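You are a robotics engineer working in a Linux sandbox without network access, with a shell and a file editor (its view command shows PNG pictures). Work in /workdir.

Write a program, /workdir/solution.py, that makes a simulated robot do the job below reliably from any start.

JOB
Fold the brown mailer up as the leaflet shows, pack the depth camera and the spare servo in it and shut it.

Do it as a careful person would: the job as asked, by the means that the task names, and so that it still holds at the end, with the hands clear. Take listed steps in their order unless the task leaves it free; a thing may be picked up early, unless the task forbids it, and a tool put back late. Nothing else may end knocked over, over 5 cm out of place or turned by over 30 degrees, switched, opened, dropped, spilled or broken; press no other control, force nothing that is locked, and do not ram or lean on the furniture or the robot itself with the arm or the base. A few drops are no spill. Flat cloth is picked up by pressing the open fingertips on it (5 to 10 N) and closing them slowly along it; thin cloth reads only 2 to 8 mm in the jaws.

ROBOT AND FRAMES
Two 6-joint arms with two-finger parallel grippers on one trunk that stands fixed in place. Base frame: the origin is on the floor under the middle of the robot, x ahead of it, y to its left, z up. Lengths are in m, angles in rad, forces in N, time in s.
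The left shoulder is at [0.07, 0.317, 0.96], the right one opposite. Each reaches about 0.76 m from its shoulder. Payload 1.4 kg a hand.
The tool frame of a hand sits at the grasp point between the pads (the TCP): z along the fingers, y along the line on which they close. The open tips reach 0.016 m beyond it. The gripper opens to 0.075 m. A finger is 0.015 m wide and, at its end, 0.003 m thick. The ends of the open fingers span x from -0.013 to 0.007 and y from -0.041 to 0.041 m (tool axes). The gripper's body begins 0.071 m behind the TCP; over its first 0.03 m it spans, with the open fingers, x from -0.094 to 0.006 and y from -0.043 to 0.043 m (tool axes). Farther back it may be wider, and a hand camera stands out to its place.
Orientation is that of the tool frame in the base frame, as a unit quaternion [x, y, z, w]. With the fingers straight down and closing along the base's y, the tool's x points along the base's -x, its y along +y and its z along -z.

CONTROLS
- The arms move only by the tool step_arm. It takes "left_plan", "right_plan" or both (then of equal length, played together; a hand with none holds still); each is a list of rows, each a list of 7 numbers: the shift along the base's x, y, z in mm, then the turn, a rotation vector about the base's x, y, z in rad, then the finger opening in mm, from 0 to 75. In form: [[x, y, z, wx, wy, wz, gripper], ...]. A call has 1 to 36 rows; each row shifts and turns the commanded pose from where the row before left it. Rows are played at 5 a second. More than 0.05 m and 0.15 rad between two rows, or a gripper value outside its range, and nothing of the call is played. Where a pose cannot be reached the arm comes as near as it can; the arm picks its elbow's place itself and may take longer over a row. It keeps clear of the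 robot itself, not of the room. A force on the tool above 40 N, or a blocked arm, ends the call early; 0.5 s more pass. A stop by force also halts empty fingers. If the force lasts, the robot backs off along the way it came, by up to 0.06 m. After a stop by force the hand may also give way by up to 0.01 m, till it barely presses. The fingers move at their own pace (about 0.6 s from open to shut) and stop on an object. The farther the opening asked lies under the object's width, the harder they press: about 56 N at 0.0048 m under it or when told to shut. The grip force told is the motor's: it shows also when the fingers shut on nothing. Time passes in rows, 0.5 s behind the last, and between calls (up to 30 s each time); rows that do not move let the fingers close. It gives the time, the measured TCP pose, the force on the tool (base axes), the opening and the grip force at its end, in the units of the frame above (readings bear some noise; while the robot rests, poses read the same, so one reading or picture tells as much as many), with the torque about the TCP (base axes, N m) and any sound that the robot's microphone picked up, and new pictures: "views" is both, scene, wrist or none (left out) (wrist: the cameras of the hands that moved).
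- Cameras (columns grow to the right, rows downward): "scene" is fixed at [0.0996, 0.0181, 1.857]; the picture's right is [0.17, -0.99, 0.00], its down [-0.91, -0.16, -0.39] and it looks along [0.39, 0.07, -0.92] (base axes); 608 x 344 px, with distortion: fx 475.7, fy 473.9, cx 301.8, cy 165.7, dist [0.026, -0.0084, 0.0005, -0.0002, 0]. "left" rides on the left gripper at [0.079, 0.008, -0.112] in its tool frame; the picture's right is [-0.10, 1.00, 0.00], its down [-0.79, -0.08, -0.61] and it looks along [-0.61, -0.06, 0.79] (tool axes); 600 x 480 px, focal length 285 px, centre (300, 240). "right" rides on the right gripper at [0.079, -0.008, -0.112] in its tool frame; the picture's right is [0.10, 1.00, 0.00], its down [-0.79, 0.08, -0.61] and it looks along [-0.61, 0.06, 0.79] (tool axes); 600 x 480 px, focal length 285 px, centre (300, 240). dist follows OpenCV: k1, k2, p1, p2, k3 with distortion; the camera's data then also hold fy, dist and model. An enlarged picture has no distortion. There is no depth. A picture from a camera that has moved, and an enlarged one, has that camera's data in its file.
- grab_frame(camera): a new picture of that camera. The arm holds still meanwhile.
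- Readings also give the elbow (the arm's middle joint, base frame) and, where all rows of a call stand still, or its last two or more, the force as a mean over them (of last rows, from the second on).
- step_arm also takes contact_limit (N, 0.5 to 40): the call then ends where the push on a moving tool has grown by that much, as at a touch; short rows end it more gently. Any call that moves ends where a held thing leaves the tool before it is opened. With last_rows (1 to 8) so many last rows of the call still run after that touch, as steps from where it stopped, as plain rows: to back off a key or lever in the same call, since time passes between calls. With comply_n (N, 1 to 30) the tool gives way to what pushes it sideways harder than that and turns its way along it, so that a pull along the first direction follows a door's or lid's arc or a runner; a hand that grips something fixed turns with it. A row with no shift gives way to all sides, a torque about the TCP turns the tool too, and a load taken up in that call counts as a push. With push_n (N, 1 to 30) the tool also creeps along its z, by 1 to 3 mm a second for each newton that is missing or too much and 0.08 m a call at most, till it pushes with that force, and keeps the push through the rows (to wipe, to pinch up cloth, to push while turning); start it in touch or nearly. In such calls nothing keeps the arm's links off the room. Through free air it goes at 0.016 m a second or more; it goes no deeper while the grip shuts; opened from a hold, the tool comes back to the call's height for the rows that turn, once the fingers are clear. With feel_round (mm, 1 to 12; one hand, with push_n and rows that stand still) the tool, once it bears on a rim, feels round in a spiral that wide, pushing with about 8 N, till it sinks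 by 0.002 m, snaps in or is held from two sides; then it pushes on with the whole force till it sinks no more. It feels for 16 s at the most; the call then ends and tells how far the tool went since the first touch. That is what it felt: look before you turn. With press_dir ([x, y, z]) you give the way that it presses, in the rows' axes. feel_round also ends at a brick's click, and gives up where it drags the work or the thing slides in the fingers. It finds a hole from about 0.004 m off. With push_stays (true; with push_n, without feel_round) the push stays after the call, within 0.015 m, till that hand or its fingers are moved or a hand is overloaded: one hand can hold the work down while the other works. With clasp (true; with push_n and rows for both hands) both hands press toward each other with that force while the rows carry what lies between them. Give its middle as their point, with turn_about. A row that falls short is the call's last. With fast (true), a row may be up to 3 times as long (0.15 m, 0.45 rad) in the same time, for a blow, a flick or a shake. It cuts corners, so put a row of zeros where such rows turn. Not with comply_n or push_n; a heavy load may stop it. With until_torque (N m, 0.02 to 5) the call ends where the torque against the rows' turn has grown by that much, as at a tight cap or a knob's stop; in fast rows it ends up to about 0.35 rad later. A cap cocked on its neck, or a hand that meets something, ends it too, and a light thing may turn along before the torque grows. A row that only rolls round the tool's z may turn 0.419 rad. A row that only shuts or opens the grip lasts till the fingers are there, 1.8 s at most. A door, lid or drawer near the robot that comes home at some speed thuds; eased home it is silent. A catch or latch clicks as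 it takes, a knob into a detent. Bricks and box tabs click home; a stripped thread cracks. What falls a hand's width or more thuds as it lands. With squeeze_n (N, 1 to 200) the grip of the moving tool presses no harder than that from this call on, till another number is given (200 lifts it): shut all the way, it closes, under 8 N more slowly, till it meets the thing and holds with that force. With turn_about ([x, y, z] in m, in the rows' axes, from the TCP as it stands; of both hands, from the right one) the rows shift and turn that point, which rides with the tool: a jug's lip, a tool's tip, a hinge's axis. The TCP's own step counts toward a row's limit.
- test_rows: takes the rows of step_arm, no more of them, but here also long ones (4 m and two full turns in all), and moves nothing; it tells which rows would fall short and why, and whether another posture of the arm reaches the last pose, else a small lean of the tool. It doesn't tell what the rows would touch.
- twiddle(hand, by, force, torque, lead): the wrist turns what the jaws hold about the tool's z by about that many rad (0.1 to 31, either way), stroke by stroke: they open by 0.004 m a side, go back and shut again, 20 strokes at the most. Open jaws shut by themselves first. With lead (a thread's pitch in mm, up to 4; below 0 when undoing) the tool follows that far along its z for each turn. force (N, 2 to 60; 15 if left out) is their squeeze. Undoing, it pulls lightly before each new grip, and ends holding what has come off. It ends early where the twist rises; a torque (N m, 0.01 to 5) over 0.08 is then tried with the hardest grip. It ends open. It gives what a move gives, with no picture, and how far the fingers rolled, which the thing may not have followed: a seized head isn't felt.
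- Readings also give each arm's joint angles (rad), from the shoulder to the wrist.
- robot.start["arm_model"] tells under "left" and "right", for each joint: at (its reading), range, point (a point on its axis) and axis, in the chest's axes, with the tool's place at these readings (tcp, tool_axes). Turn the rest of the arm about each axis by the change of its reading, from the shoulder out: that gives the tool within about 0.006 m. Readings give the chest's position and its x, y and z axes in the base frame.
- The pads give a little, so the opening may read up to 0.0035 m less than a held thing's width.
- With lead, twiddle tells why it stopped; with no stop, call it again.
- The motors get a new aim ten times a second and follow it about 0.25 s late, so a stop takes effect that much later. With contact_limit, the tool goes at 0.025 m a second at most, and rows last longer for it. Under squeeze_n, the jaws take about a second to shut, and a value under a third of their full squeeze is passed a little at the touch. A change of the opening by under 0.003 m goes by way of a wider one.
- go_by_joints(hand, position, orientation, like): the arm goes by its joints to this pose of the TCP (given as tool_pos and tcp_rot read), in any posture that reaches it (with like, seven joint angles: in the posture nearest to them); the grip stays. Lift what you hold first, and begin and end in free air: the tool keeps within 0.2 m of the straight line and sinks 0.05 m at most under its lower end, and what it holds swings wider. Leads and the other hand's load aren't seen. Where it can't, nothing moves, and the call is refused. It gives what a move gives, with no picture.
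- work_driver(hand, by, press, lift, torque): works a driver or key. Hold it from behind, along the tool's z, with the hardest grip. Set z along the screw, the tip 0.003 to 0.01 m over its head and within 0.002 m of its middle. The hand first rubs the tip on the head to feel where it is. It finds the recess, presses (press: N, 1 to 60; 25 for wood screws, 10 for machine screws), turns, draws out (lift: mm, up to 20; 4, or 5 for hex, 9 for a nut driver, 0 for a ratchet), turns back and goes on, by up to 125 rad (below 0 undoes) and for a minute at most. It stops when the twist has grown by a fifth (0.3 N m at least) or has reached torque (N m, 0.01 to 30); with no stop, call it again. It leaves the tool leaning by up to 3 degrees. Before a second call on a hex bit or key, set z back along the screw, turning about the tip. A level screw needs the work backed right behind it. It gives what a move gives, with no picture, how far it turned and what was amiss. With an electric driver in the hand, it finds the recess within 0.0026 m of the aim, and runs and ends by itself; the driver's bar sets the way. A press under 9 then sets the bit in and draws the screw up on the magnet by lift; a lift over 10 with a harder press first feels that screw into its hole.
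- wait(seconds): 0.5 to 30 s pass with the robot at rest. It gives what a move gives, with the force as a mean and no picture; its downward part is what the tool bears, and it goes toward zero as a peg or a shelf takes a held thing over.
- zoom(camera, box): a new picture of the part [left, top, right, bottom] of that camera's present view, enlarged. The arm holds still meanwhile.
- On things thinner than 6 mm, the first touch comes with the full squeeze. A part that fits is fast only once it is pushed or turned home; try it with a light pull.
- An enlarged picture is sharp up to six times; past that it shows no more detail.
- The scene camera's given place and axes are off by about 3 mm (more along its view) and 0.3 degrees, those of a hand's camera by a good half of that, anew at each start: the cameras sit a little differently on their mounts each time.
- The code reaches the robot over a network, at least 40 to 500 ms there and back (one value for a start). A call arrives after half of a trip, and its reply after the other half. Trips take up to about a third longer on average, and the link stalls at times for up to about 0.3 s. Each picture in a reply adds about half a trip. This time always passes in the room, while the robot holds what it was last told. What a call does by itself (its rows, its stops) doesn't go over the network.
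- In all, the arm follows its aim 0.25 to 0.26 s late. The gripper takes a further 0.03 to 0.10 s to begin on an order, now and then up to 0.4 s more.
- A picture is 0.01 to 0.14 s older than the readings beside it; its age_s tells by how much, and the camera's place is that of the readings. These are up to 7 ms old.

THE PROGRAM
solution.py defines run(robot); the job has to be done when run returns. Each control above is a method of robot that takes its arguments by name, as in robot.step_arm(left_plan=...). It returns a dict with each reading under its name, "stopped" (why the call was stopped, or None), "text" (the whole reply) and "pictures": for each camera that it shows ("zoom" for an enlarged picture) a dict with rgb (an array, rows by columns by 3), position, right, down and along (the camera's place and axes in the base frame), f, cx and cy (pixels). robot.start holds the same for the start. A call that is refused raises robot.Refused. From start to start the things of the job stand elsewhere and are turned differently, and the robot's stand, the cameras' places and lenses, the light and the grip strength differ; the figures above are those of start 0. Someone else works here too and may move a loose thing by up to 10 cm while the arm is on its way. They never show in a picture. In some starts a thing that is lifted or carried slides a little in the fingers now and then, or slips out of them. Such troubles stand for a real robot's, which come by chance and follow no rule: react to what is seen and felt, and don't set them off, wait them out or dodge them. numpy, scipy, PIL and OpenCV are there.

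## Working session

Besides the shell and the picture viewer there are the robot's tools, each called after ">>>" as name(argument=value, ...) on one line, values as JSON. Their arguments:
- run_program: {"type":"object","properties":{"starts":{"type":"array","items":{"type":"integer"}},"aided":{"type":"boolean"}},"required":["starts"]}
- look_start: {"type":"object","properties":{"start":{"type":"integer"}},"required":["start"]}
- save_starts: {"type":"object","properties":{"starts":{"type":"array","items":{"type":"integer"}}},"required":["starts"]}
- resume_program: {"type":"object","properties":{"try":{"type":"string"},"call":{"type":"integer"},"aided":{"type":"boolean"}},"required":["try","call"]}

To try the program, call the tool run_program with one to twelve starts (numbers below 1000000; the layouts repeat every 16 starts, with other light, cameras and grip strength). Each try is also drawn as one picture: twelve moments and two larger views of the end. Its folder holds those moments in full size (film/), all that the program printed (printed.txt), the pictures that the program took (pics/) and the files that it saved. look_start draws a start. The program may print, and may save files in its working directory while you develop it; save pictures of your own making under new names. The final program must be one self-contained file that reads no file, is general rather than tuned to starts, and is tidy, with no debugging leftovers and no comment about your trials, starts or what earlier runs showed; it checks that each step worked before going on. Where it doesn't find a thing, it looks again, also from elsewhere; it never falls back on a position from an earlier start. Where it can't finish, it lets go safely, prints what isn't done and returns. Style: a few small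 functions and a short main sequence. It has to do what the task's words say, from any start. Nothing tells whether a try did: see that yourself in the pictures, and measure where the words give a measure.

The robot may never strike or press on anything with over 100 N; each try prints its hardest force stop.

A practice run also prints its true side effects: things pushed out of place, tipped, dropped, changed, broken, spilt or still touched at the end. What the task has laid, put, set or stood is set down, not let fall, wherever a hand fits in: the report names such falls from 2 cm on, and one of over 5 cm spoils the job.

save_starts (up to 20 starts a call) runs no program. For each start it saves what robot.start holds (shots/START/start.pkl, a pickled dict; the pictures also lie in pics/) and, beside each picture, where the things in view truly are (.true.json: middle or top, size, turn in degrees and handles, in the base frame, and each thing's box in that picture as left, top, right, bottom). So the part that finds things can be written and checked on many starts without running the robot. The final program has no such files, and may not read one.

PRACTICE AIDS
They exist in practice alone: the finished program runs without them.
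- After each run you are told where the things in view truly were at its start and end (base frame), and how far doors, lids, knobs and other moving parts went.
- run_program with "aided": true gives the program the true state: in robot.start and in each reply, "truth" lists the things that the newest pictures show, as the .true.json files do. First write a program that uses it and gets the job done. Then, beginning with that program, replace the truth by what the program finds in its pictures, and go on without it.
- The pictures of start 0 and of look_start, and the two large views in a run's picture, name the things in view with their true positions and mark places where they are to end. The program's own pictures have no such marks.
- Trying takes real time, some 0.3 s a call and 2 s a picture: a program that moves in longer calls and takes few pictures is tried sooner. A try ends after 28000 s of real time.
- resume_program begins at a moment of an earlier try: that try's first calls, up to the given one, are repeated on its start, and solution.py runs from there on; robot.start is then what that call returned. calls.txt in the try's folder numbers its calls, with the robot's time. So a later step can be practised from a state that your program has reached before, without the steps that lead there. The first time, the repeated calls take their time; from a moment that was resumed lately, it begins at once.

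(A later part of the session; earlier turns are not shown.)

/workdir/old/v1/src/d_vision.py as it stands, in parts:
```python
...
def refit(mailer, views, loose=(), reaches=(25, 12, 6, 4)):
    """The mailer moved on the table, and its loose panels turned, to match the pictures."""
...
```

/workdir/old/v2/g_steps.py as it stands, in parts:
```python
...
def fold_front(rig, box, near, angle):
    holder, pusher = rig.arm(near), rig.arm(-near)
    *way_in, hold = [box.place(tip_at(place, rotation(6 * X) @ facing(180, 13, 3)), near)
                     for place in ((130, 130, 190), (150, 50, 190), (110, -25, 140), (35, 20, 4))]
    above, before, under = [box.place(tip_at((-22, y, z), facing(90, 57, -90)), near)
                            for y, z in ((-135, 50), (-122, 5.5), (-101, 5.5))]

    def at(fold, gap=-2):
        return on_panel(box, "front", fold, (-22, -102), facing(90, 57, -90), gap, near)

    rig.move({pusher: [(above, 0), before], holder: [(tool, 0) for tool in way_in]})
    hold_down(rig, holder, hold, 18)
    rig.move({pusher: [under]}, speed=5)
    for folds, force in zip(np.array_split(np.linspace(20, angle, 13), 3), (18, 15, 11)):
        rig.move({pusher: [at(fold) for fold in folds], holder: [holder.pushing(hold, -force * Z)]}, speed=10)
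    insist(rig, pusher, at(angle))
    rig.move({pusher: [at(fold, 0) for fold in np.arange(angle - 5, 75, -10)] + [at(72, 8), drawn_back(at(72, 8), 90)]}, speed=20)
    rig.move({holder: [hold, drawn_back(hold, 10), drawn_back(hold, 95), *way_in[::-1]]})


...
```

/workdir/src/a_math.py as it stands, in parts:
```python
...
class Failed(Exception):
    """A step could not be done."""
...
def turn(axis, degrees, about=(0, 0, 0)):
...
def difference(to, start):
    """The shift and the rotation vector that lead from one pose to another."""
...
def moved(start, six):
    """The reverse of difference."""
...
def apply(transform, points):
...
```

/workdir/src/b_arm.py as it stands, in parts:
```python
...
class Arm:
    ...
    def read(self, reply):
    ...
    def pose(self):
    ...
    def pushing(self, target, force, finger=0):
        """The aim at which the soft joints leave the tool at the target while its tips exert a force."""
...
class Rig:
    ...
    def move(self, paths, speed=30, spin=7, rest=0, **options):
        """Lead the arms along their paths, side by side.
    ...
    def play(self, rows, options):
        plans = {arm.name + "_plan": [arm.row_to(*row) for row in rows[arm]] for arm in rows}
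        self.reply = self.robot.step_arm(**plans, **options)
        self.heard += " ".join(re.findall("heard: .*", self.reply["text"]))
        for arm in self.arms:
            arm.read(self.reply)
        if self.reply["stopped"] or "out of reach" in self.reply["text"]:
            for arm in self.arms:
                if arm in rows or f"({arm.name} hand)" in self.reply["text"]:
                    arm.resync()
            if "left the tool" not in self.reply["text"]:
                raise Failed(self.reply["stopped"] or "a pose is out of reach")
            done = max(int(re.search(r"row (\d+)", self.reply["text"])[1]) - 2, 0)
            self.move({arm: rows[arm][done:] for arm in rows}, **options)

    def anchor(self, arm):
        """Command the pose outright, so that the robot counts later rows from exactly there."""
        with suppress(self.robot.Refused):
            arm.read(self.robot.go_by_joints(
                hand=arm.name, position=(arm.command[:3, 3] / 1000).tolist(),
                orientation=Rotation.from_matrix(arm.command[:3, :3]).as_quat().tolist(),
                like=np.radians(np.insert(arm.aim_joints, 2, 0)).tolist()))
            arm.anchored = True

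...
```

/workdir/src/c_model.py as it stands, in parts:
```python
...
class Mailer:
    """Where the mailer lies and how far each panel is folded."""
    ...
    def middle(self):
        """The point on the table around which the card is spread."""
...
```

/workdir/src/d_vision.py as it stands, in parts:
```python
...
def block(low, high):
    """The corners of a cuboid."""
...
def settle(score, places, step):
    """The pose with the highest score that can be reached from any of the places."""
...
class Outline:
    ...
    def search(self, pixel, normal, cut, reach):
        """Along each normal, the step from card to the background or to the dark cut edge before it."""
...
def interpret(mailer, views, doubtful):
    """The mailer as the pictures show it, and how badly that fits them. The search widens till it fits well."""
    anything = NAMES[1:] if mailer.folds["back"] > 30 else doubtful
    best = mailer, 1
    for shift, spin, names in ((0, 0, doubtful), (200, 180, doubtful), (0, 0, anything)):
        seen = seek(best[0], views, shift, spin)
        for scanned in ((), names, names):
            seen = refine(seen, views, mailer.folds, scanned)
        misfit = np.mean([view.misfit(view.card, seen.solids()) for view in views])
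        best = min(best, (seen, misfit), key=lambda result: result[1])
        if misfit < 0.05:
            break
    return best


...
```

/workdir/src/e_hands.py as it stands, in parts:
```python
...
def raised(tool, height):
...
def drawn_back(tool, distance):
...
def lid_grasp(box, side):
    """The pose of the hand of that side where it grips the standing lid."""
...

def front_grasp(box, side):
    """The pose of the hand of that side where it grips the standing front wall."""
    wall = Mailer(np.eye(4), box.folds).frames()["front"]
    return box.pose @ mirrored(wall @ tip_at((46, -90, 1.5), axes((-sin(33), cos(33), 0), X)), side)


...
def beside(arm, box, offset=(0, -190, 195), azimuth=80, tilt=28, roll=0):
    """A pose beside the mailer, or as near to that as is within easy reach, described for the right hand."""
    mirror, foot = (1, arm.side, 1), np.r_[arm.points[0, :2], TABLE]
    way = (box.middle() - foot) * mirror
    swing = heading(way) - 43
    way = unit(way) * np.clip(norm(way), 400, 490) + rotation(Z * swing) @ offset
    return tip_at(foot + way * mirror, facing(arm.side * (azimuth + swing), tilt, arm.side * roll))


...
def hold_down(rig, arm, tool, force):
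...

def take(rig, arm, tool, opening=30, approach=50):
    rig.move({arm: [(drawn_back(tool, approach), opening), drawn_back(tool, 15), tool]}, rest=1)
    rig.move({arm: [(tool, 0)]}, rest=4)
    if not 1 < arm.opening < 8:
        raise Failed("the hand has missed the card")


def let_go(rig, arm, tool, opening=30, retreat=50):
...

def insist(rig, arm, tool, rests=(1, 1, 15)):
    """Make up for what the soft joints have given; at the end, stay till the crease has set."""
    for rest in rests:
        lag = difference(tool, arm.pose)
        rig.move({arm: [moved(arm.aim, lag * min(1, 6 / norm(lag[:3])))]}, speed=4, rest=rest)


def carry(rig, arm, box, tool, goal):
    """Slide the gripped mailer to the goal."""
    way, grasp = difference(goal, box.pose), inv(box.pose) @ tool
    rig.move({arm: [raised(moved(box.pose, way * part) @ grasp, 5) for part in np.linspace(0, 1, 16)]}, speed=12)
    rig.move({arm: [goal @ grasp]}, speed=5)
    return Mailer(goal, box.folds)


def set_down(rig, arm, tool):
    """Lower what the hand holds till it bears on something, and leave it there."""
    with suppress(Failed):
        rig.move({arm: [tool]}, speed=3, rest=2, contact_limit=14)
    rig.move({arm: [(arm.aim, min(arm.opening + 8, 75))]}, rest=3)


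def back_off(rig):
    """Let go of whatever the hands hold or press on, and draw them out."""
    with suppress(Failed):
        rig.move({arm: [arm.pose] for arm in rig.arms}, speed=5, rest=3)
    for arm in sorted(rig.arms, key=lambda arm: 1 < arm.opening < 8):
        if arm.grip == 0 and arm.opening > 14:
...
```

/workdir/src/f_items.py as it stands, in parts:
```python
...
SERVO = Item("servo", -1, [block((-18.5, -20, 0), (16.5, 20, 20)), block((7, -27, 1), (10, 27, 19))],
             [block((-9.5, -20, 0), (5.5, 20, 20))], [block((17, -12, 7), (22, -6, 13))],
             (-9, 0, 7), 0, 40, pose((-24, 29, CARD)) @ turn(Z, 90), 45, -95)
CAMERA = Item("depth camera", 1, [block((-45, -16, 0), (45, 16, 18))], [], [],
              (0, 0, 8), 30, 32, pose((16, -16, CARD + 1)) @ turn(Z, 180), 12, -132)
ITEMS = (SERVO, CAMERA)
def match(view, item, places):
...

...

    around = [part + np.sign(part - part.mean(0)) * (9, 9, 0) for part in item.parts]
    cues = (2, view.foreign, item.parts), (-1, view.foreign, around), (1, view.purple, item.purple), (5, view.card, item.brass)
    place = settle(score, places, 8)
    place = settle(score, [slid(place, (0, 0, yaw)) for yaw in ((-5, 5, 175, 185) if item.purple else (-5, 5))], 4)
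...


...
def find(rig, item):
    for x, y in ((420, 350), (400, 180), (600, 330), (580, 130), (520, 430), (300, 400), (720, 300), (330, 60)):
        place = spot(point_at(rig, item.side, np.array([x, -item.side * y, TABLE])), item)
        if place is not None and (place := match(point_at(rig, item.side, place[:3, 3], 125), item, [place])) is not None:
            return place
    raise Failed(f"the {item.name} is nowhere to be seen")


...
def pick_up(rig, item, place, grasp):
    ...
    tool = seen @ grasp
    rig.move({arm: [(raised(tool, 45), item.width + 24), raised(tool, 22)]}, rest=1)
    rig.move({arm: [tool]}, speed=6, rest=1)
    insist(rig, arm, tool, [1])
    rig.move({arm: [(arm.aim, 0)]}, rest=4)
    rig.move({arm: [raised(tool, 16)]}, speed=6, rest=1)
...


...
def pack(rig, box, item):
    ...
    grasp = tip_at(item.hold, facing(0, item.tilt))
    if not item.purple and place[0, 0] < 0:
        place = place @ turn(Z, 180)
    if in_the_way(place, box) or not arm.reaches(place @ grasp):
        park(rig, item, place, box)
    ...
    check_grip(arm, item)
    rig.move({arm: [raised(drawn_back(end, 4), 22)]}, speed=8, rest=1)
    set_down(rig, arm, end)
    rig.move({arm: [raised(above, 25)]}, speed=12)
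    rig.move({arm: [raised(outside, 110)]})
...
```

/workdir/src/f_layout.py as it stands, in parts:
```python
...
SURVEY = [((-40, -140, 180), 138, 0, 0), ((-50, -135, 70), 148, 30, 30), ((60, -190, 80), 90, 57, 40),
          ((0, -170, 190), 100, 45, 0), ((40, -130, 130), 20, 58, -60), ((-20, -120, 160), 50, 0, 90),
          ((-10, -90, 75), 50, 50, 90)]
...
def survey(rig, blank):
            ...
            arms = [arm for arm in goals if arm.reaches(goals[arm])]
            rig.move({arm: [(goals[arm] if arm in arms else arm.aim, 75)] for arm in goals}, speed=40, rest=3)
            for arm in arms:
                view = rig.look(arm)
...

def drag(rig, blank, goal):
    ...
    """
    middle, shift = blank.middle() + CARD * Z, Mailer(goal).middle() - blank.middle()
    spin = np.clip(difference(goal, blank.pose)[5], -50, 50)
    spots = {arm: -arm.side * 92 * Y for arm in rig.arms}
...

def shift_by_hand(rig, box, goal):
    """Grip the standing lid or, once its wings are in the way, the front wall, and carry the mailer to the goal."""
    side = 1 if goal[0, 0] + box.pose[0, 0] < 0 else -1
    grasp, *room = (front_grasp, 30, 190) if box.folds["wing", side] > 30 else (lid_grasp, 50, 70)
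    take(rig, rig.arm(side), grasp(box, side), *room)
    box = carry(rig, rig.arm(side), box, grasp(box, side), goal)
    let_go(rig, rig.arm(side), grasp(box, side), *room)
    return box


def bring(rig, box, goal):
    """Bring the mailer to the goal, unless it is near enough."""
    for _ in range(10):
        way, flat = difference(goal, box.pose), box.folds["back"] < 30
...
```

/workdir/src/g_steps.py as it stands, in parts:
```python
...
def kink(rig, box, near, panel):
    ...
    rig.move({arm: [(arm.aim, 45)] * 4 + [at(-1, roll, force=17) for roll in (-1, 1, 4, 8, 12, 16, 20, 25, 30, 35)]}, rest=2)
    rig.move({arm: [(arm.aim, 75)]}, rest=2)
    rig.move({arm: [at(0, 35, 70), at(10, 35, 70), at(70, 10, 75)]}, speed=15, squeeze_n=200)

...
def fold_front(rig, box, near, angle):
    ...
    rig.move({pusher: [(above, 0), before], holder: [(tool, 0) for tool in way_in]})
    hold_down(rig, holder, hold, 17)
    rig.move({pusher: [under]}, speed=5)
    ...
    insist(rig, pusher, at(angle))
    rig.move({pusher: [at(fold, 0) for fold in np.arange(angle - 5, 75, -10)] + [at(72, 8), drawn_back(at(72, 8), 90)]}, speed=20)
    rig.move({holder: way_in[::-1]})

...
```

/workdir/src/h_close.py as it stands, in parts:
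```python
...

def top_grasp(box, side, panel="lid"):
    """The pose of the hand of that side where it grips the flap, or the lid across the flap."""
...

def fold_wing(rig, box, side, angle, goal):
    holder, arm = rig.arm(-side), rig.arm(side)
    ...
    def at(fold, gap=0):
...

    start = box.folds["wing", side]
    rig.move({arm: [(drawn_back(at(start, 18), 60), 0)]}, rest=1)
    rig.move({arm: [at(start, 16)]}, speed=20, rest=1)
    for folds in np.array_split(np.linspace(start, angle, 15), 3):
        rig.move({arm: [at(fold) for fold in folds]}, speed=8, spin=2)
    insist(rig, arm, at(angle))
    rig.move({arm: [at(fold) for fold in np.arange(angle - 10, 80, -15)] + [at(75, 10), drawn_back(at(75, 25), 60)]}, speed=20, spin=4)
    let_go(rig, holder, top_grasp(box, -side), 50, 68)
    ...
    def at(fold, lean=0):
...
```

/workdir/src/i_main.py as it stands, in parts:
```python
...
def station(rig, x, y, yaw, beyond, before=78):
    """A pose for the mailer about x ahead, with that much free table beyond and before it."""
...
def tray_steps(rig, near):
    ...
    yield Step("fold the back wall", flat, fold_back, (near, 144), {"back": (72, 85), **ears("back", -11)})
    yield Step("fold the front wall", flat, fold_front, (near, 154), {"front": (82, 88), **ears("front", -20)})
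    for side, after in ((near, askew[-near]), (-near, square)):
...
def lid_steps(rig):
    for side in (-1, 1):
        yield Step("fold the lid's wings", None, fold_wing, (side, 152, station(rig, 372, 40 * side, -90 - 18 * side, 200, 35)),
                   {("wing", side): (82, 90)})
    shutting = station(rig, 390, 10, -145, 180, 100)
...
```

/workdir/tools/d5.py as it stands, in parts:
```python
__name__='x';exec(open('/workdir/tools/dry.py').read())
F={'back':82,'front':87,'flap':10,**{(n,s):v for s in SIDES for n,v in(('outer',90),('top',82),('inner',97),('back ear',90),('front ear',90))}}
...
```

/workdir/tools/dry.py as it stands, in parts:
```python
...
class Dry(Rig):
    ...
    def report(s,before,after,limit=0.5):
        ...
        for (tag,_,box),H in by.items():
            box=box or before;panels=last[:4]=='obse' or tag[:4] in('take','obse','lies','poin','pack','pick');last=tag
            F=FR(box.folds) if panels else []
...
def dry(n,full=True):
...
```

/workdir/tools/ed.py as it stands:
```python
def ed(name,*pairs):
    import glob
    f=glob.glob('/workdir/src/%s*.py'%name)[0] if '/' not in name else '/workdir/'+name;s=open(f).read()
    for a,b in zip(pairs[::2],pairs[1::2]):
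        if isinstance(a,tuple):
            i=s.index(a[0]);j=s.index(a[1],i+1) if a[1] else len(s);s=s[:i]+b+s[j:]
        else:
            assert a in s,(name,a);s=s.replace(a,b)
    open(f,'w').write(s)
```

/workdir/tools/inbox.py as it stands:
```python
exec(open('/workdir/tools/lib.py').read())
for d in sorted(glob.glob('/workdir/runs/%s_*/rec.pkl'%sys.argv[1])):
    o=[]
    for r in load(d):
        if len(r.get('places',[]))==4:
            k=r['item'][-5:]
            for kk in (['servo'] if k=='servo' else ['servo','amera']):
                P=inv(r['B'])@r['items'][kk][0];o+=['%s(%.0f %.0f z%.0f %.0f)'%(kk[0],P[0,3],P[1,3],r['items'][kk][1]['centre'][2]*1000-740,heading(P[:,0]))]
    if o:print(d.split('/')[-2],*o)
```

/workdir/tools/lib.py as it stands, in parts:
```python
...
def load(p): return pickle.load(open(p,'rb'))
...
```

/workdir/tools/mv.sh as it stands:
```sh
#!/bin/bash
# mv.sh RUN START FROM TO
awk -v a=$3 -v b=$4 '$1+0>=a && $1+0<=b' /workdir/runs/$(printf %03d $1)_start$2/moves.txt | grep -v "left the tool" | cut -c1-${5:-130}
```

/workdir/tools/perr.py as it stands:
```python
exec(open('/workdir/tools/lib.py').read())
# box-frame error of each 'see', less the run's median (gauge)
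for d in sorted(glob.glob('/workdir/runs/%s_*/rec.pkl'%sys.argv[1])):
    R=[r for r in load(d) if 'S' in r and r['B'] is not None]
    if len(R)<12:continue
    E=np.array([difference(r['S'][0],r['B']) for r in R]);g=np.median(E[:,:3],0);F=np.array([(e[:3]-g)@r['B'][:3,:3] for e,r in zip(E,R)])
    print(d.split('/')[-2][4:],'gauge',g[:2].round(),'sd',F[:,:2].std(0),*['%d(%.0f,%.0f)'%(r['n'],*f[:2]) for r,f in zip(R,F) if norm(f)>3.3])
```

```bash
cd /workdir && cat > /tmp/e2.py <<'EOF'
import sys;sys.path.insert(0,'tools')
from ed import ed
ed('g_steps',
('    hold_down(rig, holder, hold, 17)','    rig.move({pusher: [at(fold, 0) for fold in np.arange(angle - 5, 75, -10)] + [at(72, 8), drawn_back(at(72, 8), 90)]}'),
'''    hold_down(rig, holder, hold, 16)
    rig.move({pusher: [under]}, speed=5)
    for folds, force in zip(np.array_split(np.linspace(20, angle, 13), 3), (16, 14, 11)):
        rig.move({pusher: [at(fold) for fold in folds], holder: [holder.pushing(hold, -force * Z)]}, speed=10)
    insist(rig, pusher, at(angle))
''',
'rig.move({holder: way_in[::-1]})','rig.move({holder: [hold, drawn_back(hold, 10), drawn_back(hold, 95), *way_in[::-1]]})',
'    rig.move({arm: [(arm.aim, 75)]}, rest=2)\n    rig.move({arm: [at(0, 35, 70)','    rig.move({arm: [at(-1, 35, force=10), (at(-1, 35, force=5), 75)]}, rest=3)\n    rig.move({arm: [at(0, 35, 70)')
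ed('i_main','(near, 154)','(near, 160)','(side, 152, station','(side, 157, station','{("wing", side): (82, 90)}','{("wing", side): (89, 92)}')
ed('b_arm',('            if "left the tool" not in','    def anchor'),
'''            if not re.search("left the tool|from this posture; short by 0.0 m", self.reply["text"]):
                raise Failed(self.reply["stopped"] or "a pose is out of reach")
            done = max(int(re.search(r"row (\\d+)", self.reply["text"])[1]) - 2, 1)
            if all(path[done:] for path in rows.values()):
                self.move({arm: rows[arm][done:] for arm in rows}, **options)

''')
ed('e_hands',
('def take','    rig.move({arm: [(tool, 0)]}, rest=4)'),
'''def take(rig, arm, tool, opening=30, approach=70):
    rig.move({arm: [(drawn_back(tool, approach), opening)]}, rest=1)
    rig.move({arm: [drawn_back(tool, 12), tool]}, speed=20, rest=1)
''',
('def insist','def carry'),
'''def insist(rig, arm, tool, rests=(1, 1, 15), along=None):
    """Make up for what the soft joints have given, if need be only along one way; then stay till the crease has set."""
    for rest in rests:
        lag = difference(tool, arm.pose)
        if along is not None:
            lag = np.r_[along * 1.3 * (along @ (apply(tool, TIP) - apply(arm.pose, TIP))), 0, 0, 0]
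        rig.move({arm: [moved(arm.aim, lag * 6 / max(norm(lag[:3]), 6))]}, speed=4, rest=rest)


''',
('def set_down','def back_off'),
'''def lower(rig, arm, tool):
    """Go slowly toward a pose, till the hand or what it holds bears on something."""
    with suppress(Failed):
        rig.move({arm: [tool]}, speed=3, rest=2, contact_limit=14)


def set_down(rig, arm, tool):
    lower(rig, arm, tool)
    rig.move({arm: [(arm.aim, min(arm.opening + 8, 75))]}, rest=3)


def hover(rig, arm, tool, height):
    """Come to rest exactly over a pose. Gives the aim that leads straight down to it."""
    rig.move({arm: [raised(tool, height)]}, speed=10, rest=1)
    insist(rig, arm, raised(tool, height), [1])
    return raised(arm.aim, -height)


''',
'way = (box.middle() - foot) * mirror','way = (np.maximum(box.middle(), (360, -np.inf, 0)) - foot) * mirror')
ed('h_close','''    start = box.folds["wing", side]
''','''    start = box.folds["wing", side]
    if start > 75:
        angle += 1.5 * (92 - start)
''','    insist(rig, arm, at(angle))\n    rig.move({arm: [at(fold) for fold in np.arange(angle - 10, 80','    insist(rig, arm, at(angle), along=(at(angle, 1) - at(angle))[:3, 3])\n    rig.move({arm: [at(fold) for fold in np.arange(angle - 10, 80')
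ed('f_items',
'[block((-9.5, -20, 0), (5.5, 20, 20))]','[block((-9.5, -20, 19), (5.5, 20, 20))]',
'(-9, 0, 7), 0, 40, pose((-24, 29, CARD))','(-9, 0, 8), 0, 40, pose((-25, 31, CARD))','pose((16, -16, CARD + 1))','pose((13, -18, CARD + 1))',
('    around = [part','    place = settle(score, places, 8)'),
'''    around = [item.parts[0] + np.sign(item.parts[0]) * (9, 9, 0)]
    cues = ((2, view.foreign, item.parts), (-1, view.foreign, around),
            (1, view.purple, item.purple), (5, view.card.clip(0), item.brass))
''',
'((420, 350), (400, 180)','((390, 370), (400, 180)',
'''item, [place])) is not None:
            return place
''','''item, [place])) is not None:
            backward = place[:3, 0] @ (place[:3, 3] - rig.arm(item.side).points[0]) < 0
            return place @ turn(Z, 180) if backward and not item.purple else place
''',
'''    if not item.purple and place[0, 0] < 0:
        place = place @ turn(Z, 180)
''','',
('    rig.move({arm: [(raised(tool, 45), item.width + 24)','    rig.move({arm: [(arm.aim, 0)]}'),
'''    rig.move({arm: [(raised(tool, 45), item.width + 24)]}, rest=1)
    lower(rig, arm, hover(rig, arm, tool, 24))
    if arm.pose[2, 3] > tool[2, 3] + 7:
        raise Failed(f"the fingers don't get past the {item.name}")
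''',
'''    rig.move({arm: [raised(drawn_back(end, 4), 22)]}, speed=8, rest=1)
    set_down(rig, arm, end)
''','''    set_down(rig, arm, drawn_back(hover(rig, arm, drawn_back(end, 4), 24), -4))
''')
ed('f_layout','((-20, -120, 160), 50, 0, 90)','((-20, -135, 160), 50, 0, 90)',
'''            rig.move({arm: [(goals[arm] if arm in arms else arm.aim, 75)] for arm in goals}, speed=40, rest=3)
''','''            with suppress(Failed):
                rig.move({arm: [(goals[arm] if arm in arms else arm.aim, 75)] for arm in goals}, speed=40, rest=3)
''',
('def shift_by_hand','def bring'),
'''def shift_by_hand(rig, box, goal):
    """Grip the standing lid, or what its folded wings and flap leave free of it, and carry the mailer to the goal."""
    side = 1 if goal[0, 0] + box.pose[0, 0] < 0 else -1
    grasp = lid_grasp(box, side)
    if box.folds["wing", side] > 30:
        side, grasp = -1, top_grasp(box, -1, "flap" if box.folds["flap"] > 25 else "lid")
    take(rig, rig.arm(side), grasp, 50)
    carry(rig, rig.arm(side), box, grasp, goal)
    let_go(rig, rig.arm(side), goal @ inv(box.pose) @ grasp, 50, 70)
    return Mailer(goal, box.folds)


''')
s=open('src/h_close.py').read();i=s.index('def top_grasp');j=s.index('def fold_wing');open('src/h_close.py','w').write(s[:i]+s[j:])
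ed('e_hands','def front_grasp',s[i:j]+'def front_grasp')
ed('tools/dry.py',"tag[:4] in('take','obse',","tag[:4] in('obse',")
EOF
python3 /tmp/e2.py && python3 tools/v10.py '05[67]' | cut -c1-150; python3 tools/dry.py 12f 2f; tools/mv.sh 57 20 160 166;  python3 tools/v7.py 57:20:165 57:20:166
```

```text
('servo', 8) 59 rms 2.2 [('57:3:30', 8), ('57:8:31', -6)]
('depth camera', 8) 53 rms 0.9 [('57:21:53', None), ('57:21:55', None), ('57:21:488', None), ('57:3:53', None), ('57:31:432', None), ('57:7:452', None
('servo', 1) 77 rms 1.3 []
('depth camera', 1) 59 rms 0.8 [('56:2:52', None), ('56:2:69', None), ('56:2:79', None)]
('servo', 4) 10 rms 2.6 []
('depth camera', 4) 10 rms 0.6 []
layout 12
   e mailer out drag:72[10] Rbody@0=-1
   e mailer out drag:73[4] Rbody@0=-5
   e front wall fold_front:70[5] arms@1=-0
   he tuck flap fold_flap:41[11] arms@8=0
layout 2
   e mailer out find_blank:46[10] Lbase@4=-1
   e front wall fold_front:66[20] Rreach@0=-1
   e front wall fold_front:70[5] arms@1=-0
   e front wall insist:121[2] arms@0=0
   e front wall fold_front:72[14] arms@13=-1
   e side walls take:103[6] Lreach@1=-3
   e side walls take:104[5] Lreach@4=0
   e side walls let_go:112[4] Lreach@0=-3
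   he tuck flap take:103[7] Lj4@0=0
   he tuck flap let_go:112[4] Lj4@0=-18 Lreach@0=-7
   he tuck flap fold_flap:41[11] arms@8=0
   he tuck flap carry:127[16] arms@0=-2
   he tuck flap carry:128[1] arms@0=0
   he tuck flap let_go:112[10] arms@9=-1
160 drag l(-6 133 13) r(-3 -50 11)
161 drag l(-11 135 2)F(-3 3 8) r(-6 -53 2)F(-1 -1 12) F=6
162 drag l(-11 129 1)F(1 -5 12) r(-6 -52 2)F(-2 -6 9) d(0 -19 0) B=-1 F=1
163 drag l(-8 127 63) r(-1 -50 60) F=9
164 observe l(0 229 195) r(-19 -153 193)
166  see (388 -79 -1) e(-4 -0 -0) mf0.13 F=20/9Traceback (most recent call last):
  File "/workdir/tools/v7.py", line 5, in <module>
    S=Mailer(*r['S']);T=TM(r);T=Mailer(T.pose,{**S.folds,**{LONG[k]:v for k,v in r['A'].items()}})
              ~^^^^^
KeyError: 'S'
```

```bash
cd /workdir && python3 - <<'EOF'
import sys;sys.path.insert(0,'tools')
from ed import ed
ed('i_main','station(rig, 380, 15, -112, 190, 52)','station(rig, 380, 28, -110, 190, 45)')
ed('f_layout','''    grasp = lid_grasp(box, side)
    if box.folds["wing", side] > 30:
        side, grasp = -1, top_grasp(box, -1, "flap" if box.folds["flap"] > 25 else "lid")
''','''    grasp = (top_grasp if box.folds["wing", side] > 30 else lid_grasp)(box, side)
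    if box.folds["flap"] > 45:
        side, grasp = -1, top_grasp(box, -1, "flap")
''')
EOF
python3 tools/dry.py 2f | tail -5; cat tools/v7.py; python3 tools/v7.py 57:20:166; python3 tools/v8.py 57 20 166 166
```

```text
   e front wall fold_front:72[14] arms@13=-1
   e side walls take:103[6] Lreach@1=-3
   e side walls take:104[5] Lreach@4=0
   e side walls let_go:112[4] Lreach@0=-3
   he tuck flap fold_flap:41[11] arms@8=0
exec(open('/workdir/tools/lib.py').read())
I=[]
for a in sys.argv[1:]:
    run,s,n=map(int,a.split(':'));R=REC(run,s);ks=[k for k in R if k<=n][-2:];V=[RV(R[k]) for k in ks];r=R[n]
    S=Mailer(*r['S']);T=TM(r);T=Mailer(T.pose,{**S.folds,**{LONG[k]:v for k,v in r['A'].items()}})
    b,c=climb(lambda c:evidence(Mailer(slid(T.pose,c),T.folds),V),np.diag((2,2,1.)),2);T=Mailer(slid(T.pose,c),T.folds)
    print(a,'truth',c,round(b),round(agreement(T,V)),'mf',[round(v.misfit(v.card,T.solids()),2) for v in V],'refit',difference(refit(T,V).pose,T.pose),'| seen',round(evidence(S,V)),round(agreement(S,V)))
    I+=[overlay(v,T.solids(),0)[:400,50:550] for v in V]
grid(I,2)
166 4s [-4.2 -0.3 -0. ] was [-4.2 -0.3 -0. ] mf0.13 F=20/9Traceback (most recent call last):
  File "/workdir/tools/v7.py", line 7, in <module>
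    print(a,'truth',c,round(b),round(agreement(T,V)),'mf',[round(v.misfit(v.card,T.solids()),2) for v in V],'refit',difference(refit(T,V).pose,T.pose),'| seen',round(evidence(S,V)),round(agreement(S,V)))
                                                                                                                               ^^^^^
NameError: name 'refit' is not defined. Did you mean: 'refine'?
```

View /workdir/v/a.png

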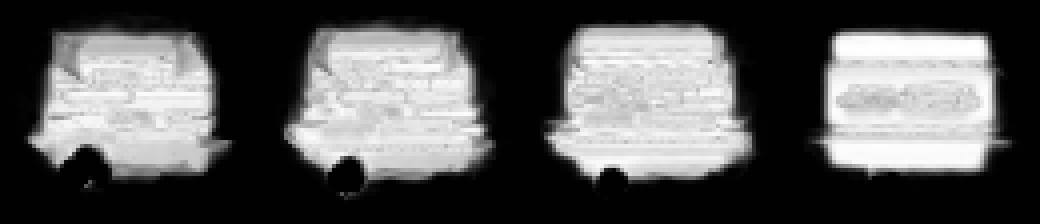

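```bash
cd /workdir && python3 - <<'EOF'
import sys;sys.path.insert(0,'tools')
from ed import ed
ed('tools/v7.py',"'refit',difference(refit(T,V).pose,T.pose),","")
ed('f_layout','''    middle, shift = blank.middle() + CARD * Z, Mailer(goal).middle() - blank.middle()
''','''    middle = blank.middle() + CARD * Z + blank.pose[:3, 1] * min(blank.folds["front"], 14)
    shift = Mailer(goal).middle() - blank.middle()
''')
ed('d_vision','''if mailer.folds["back"] > 30 else doubtful''','''if mailer.folds["back"] > 30 else NAMES[1:5]''')
EOF
python3 tools/build.py 17 3
```

```text
(no output)
```

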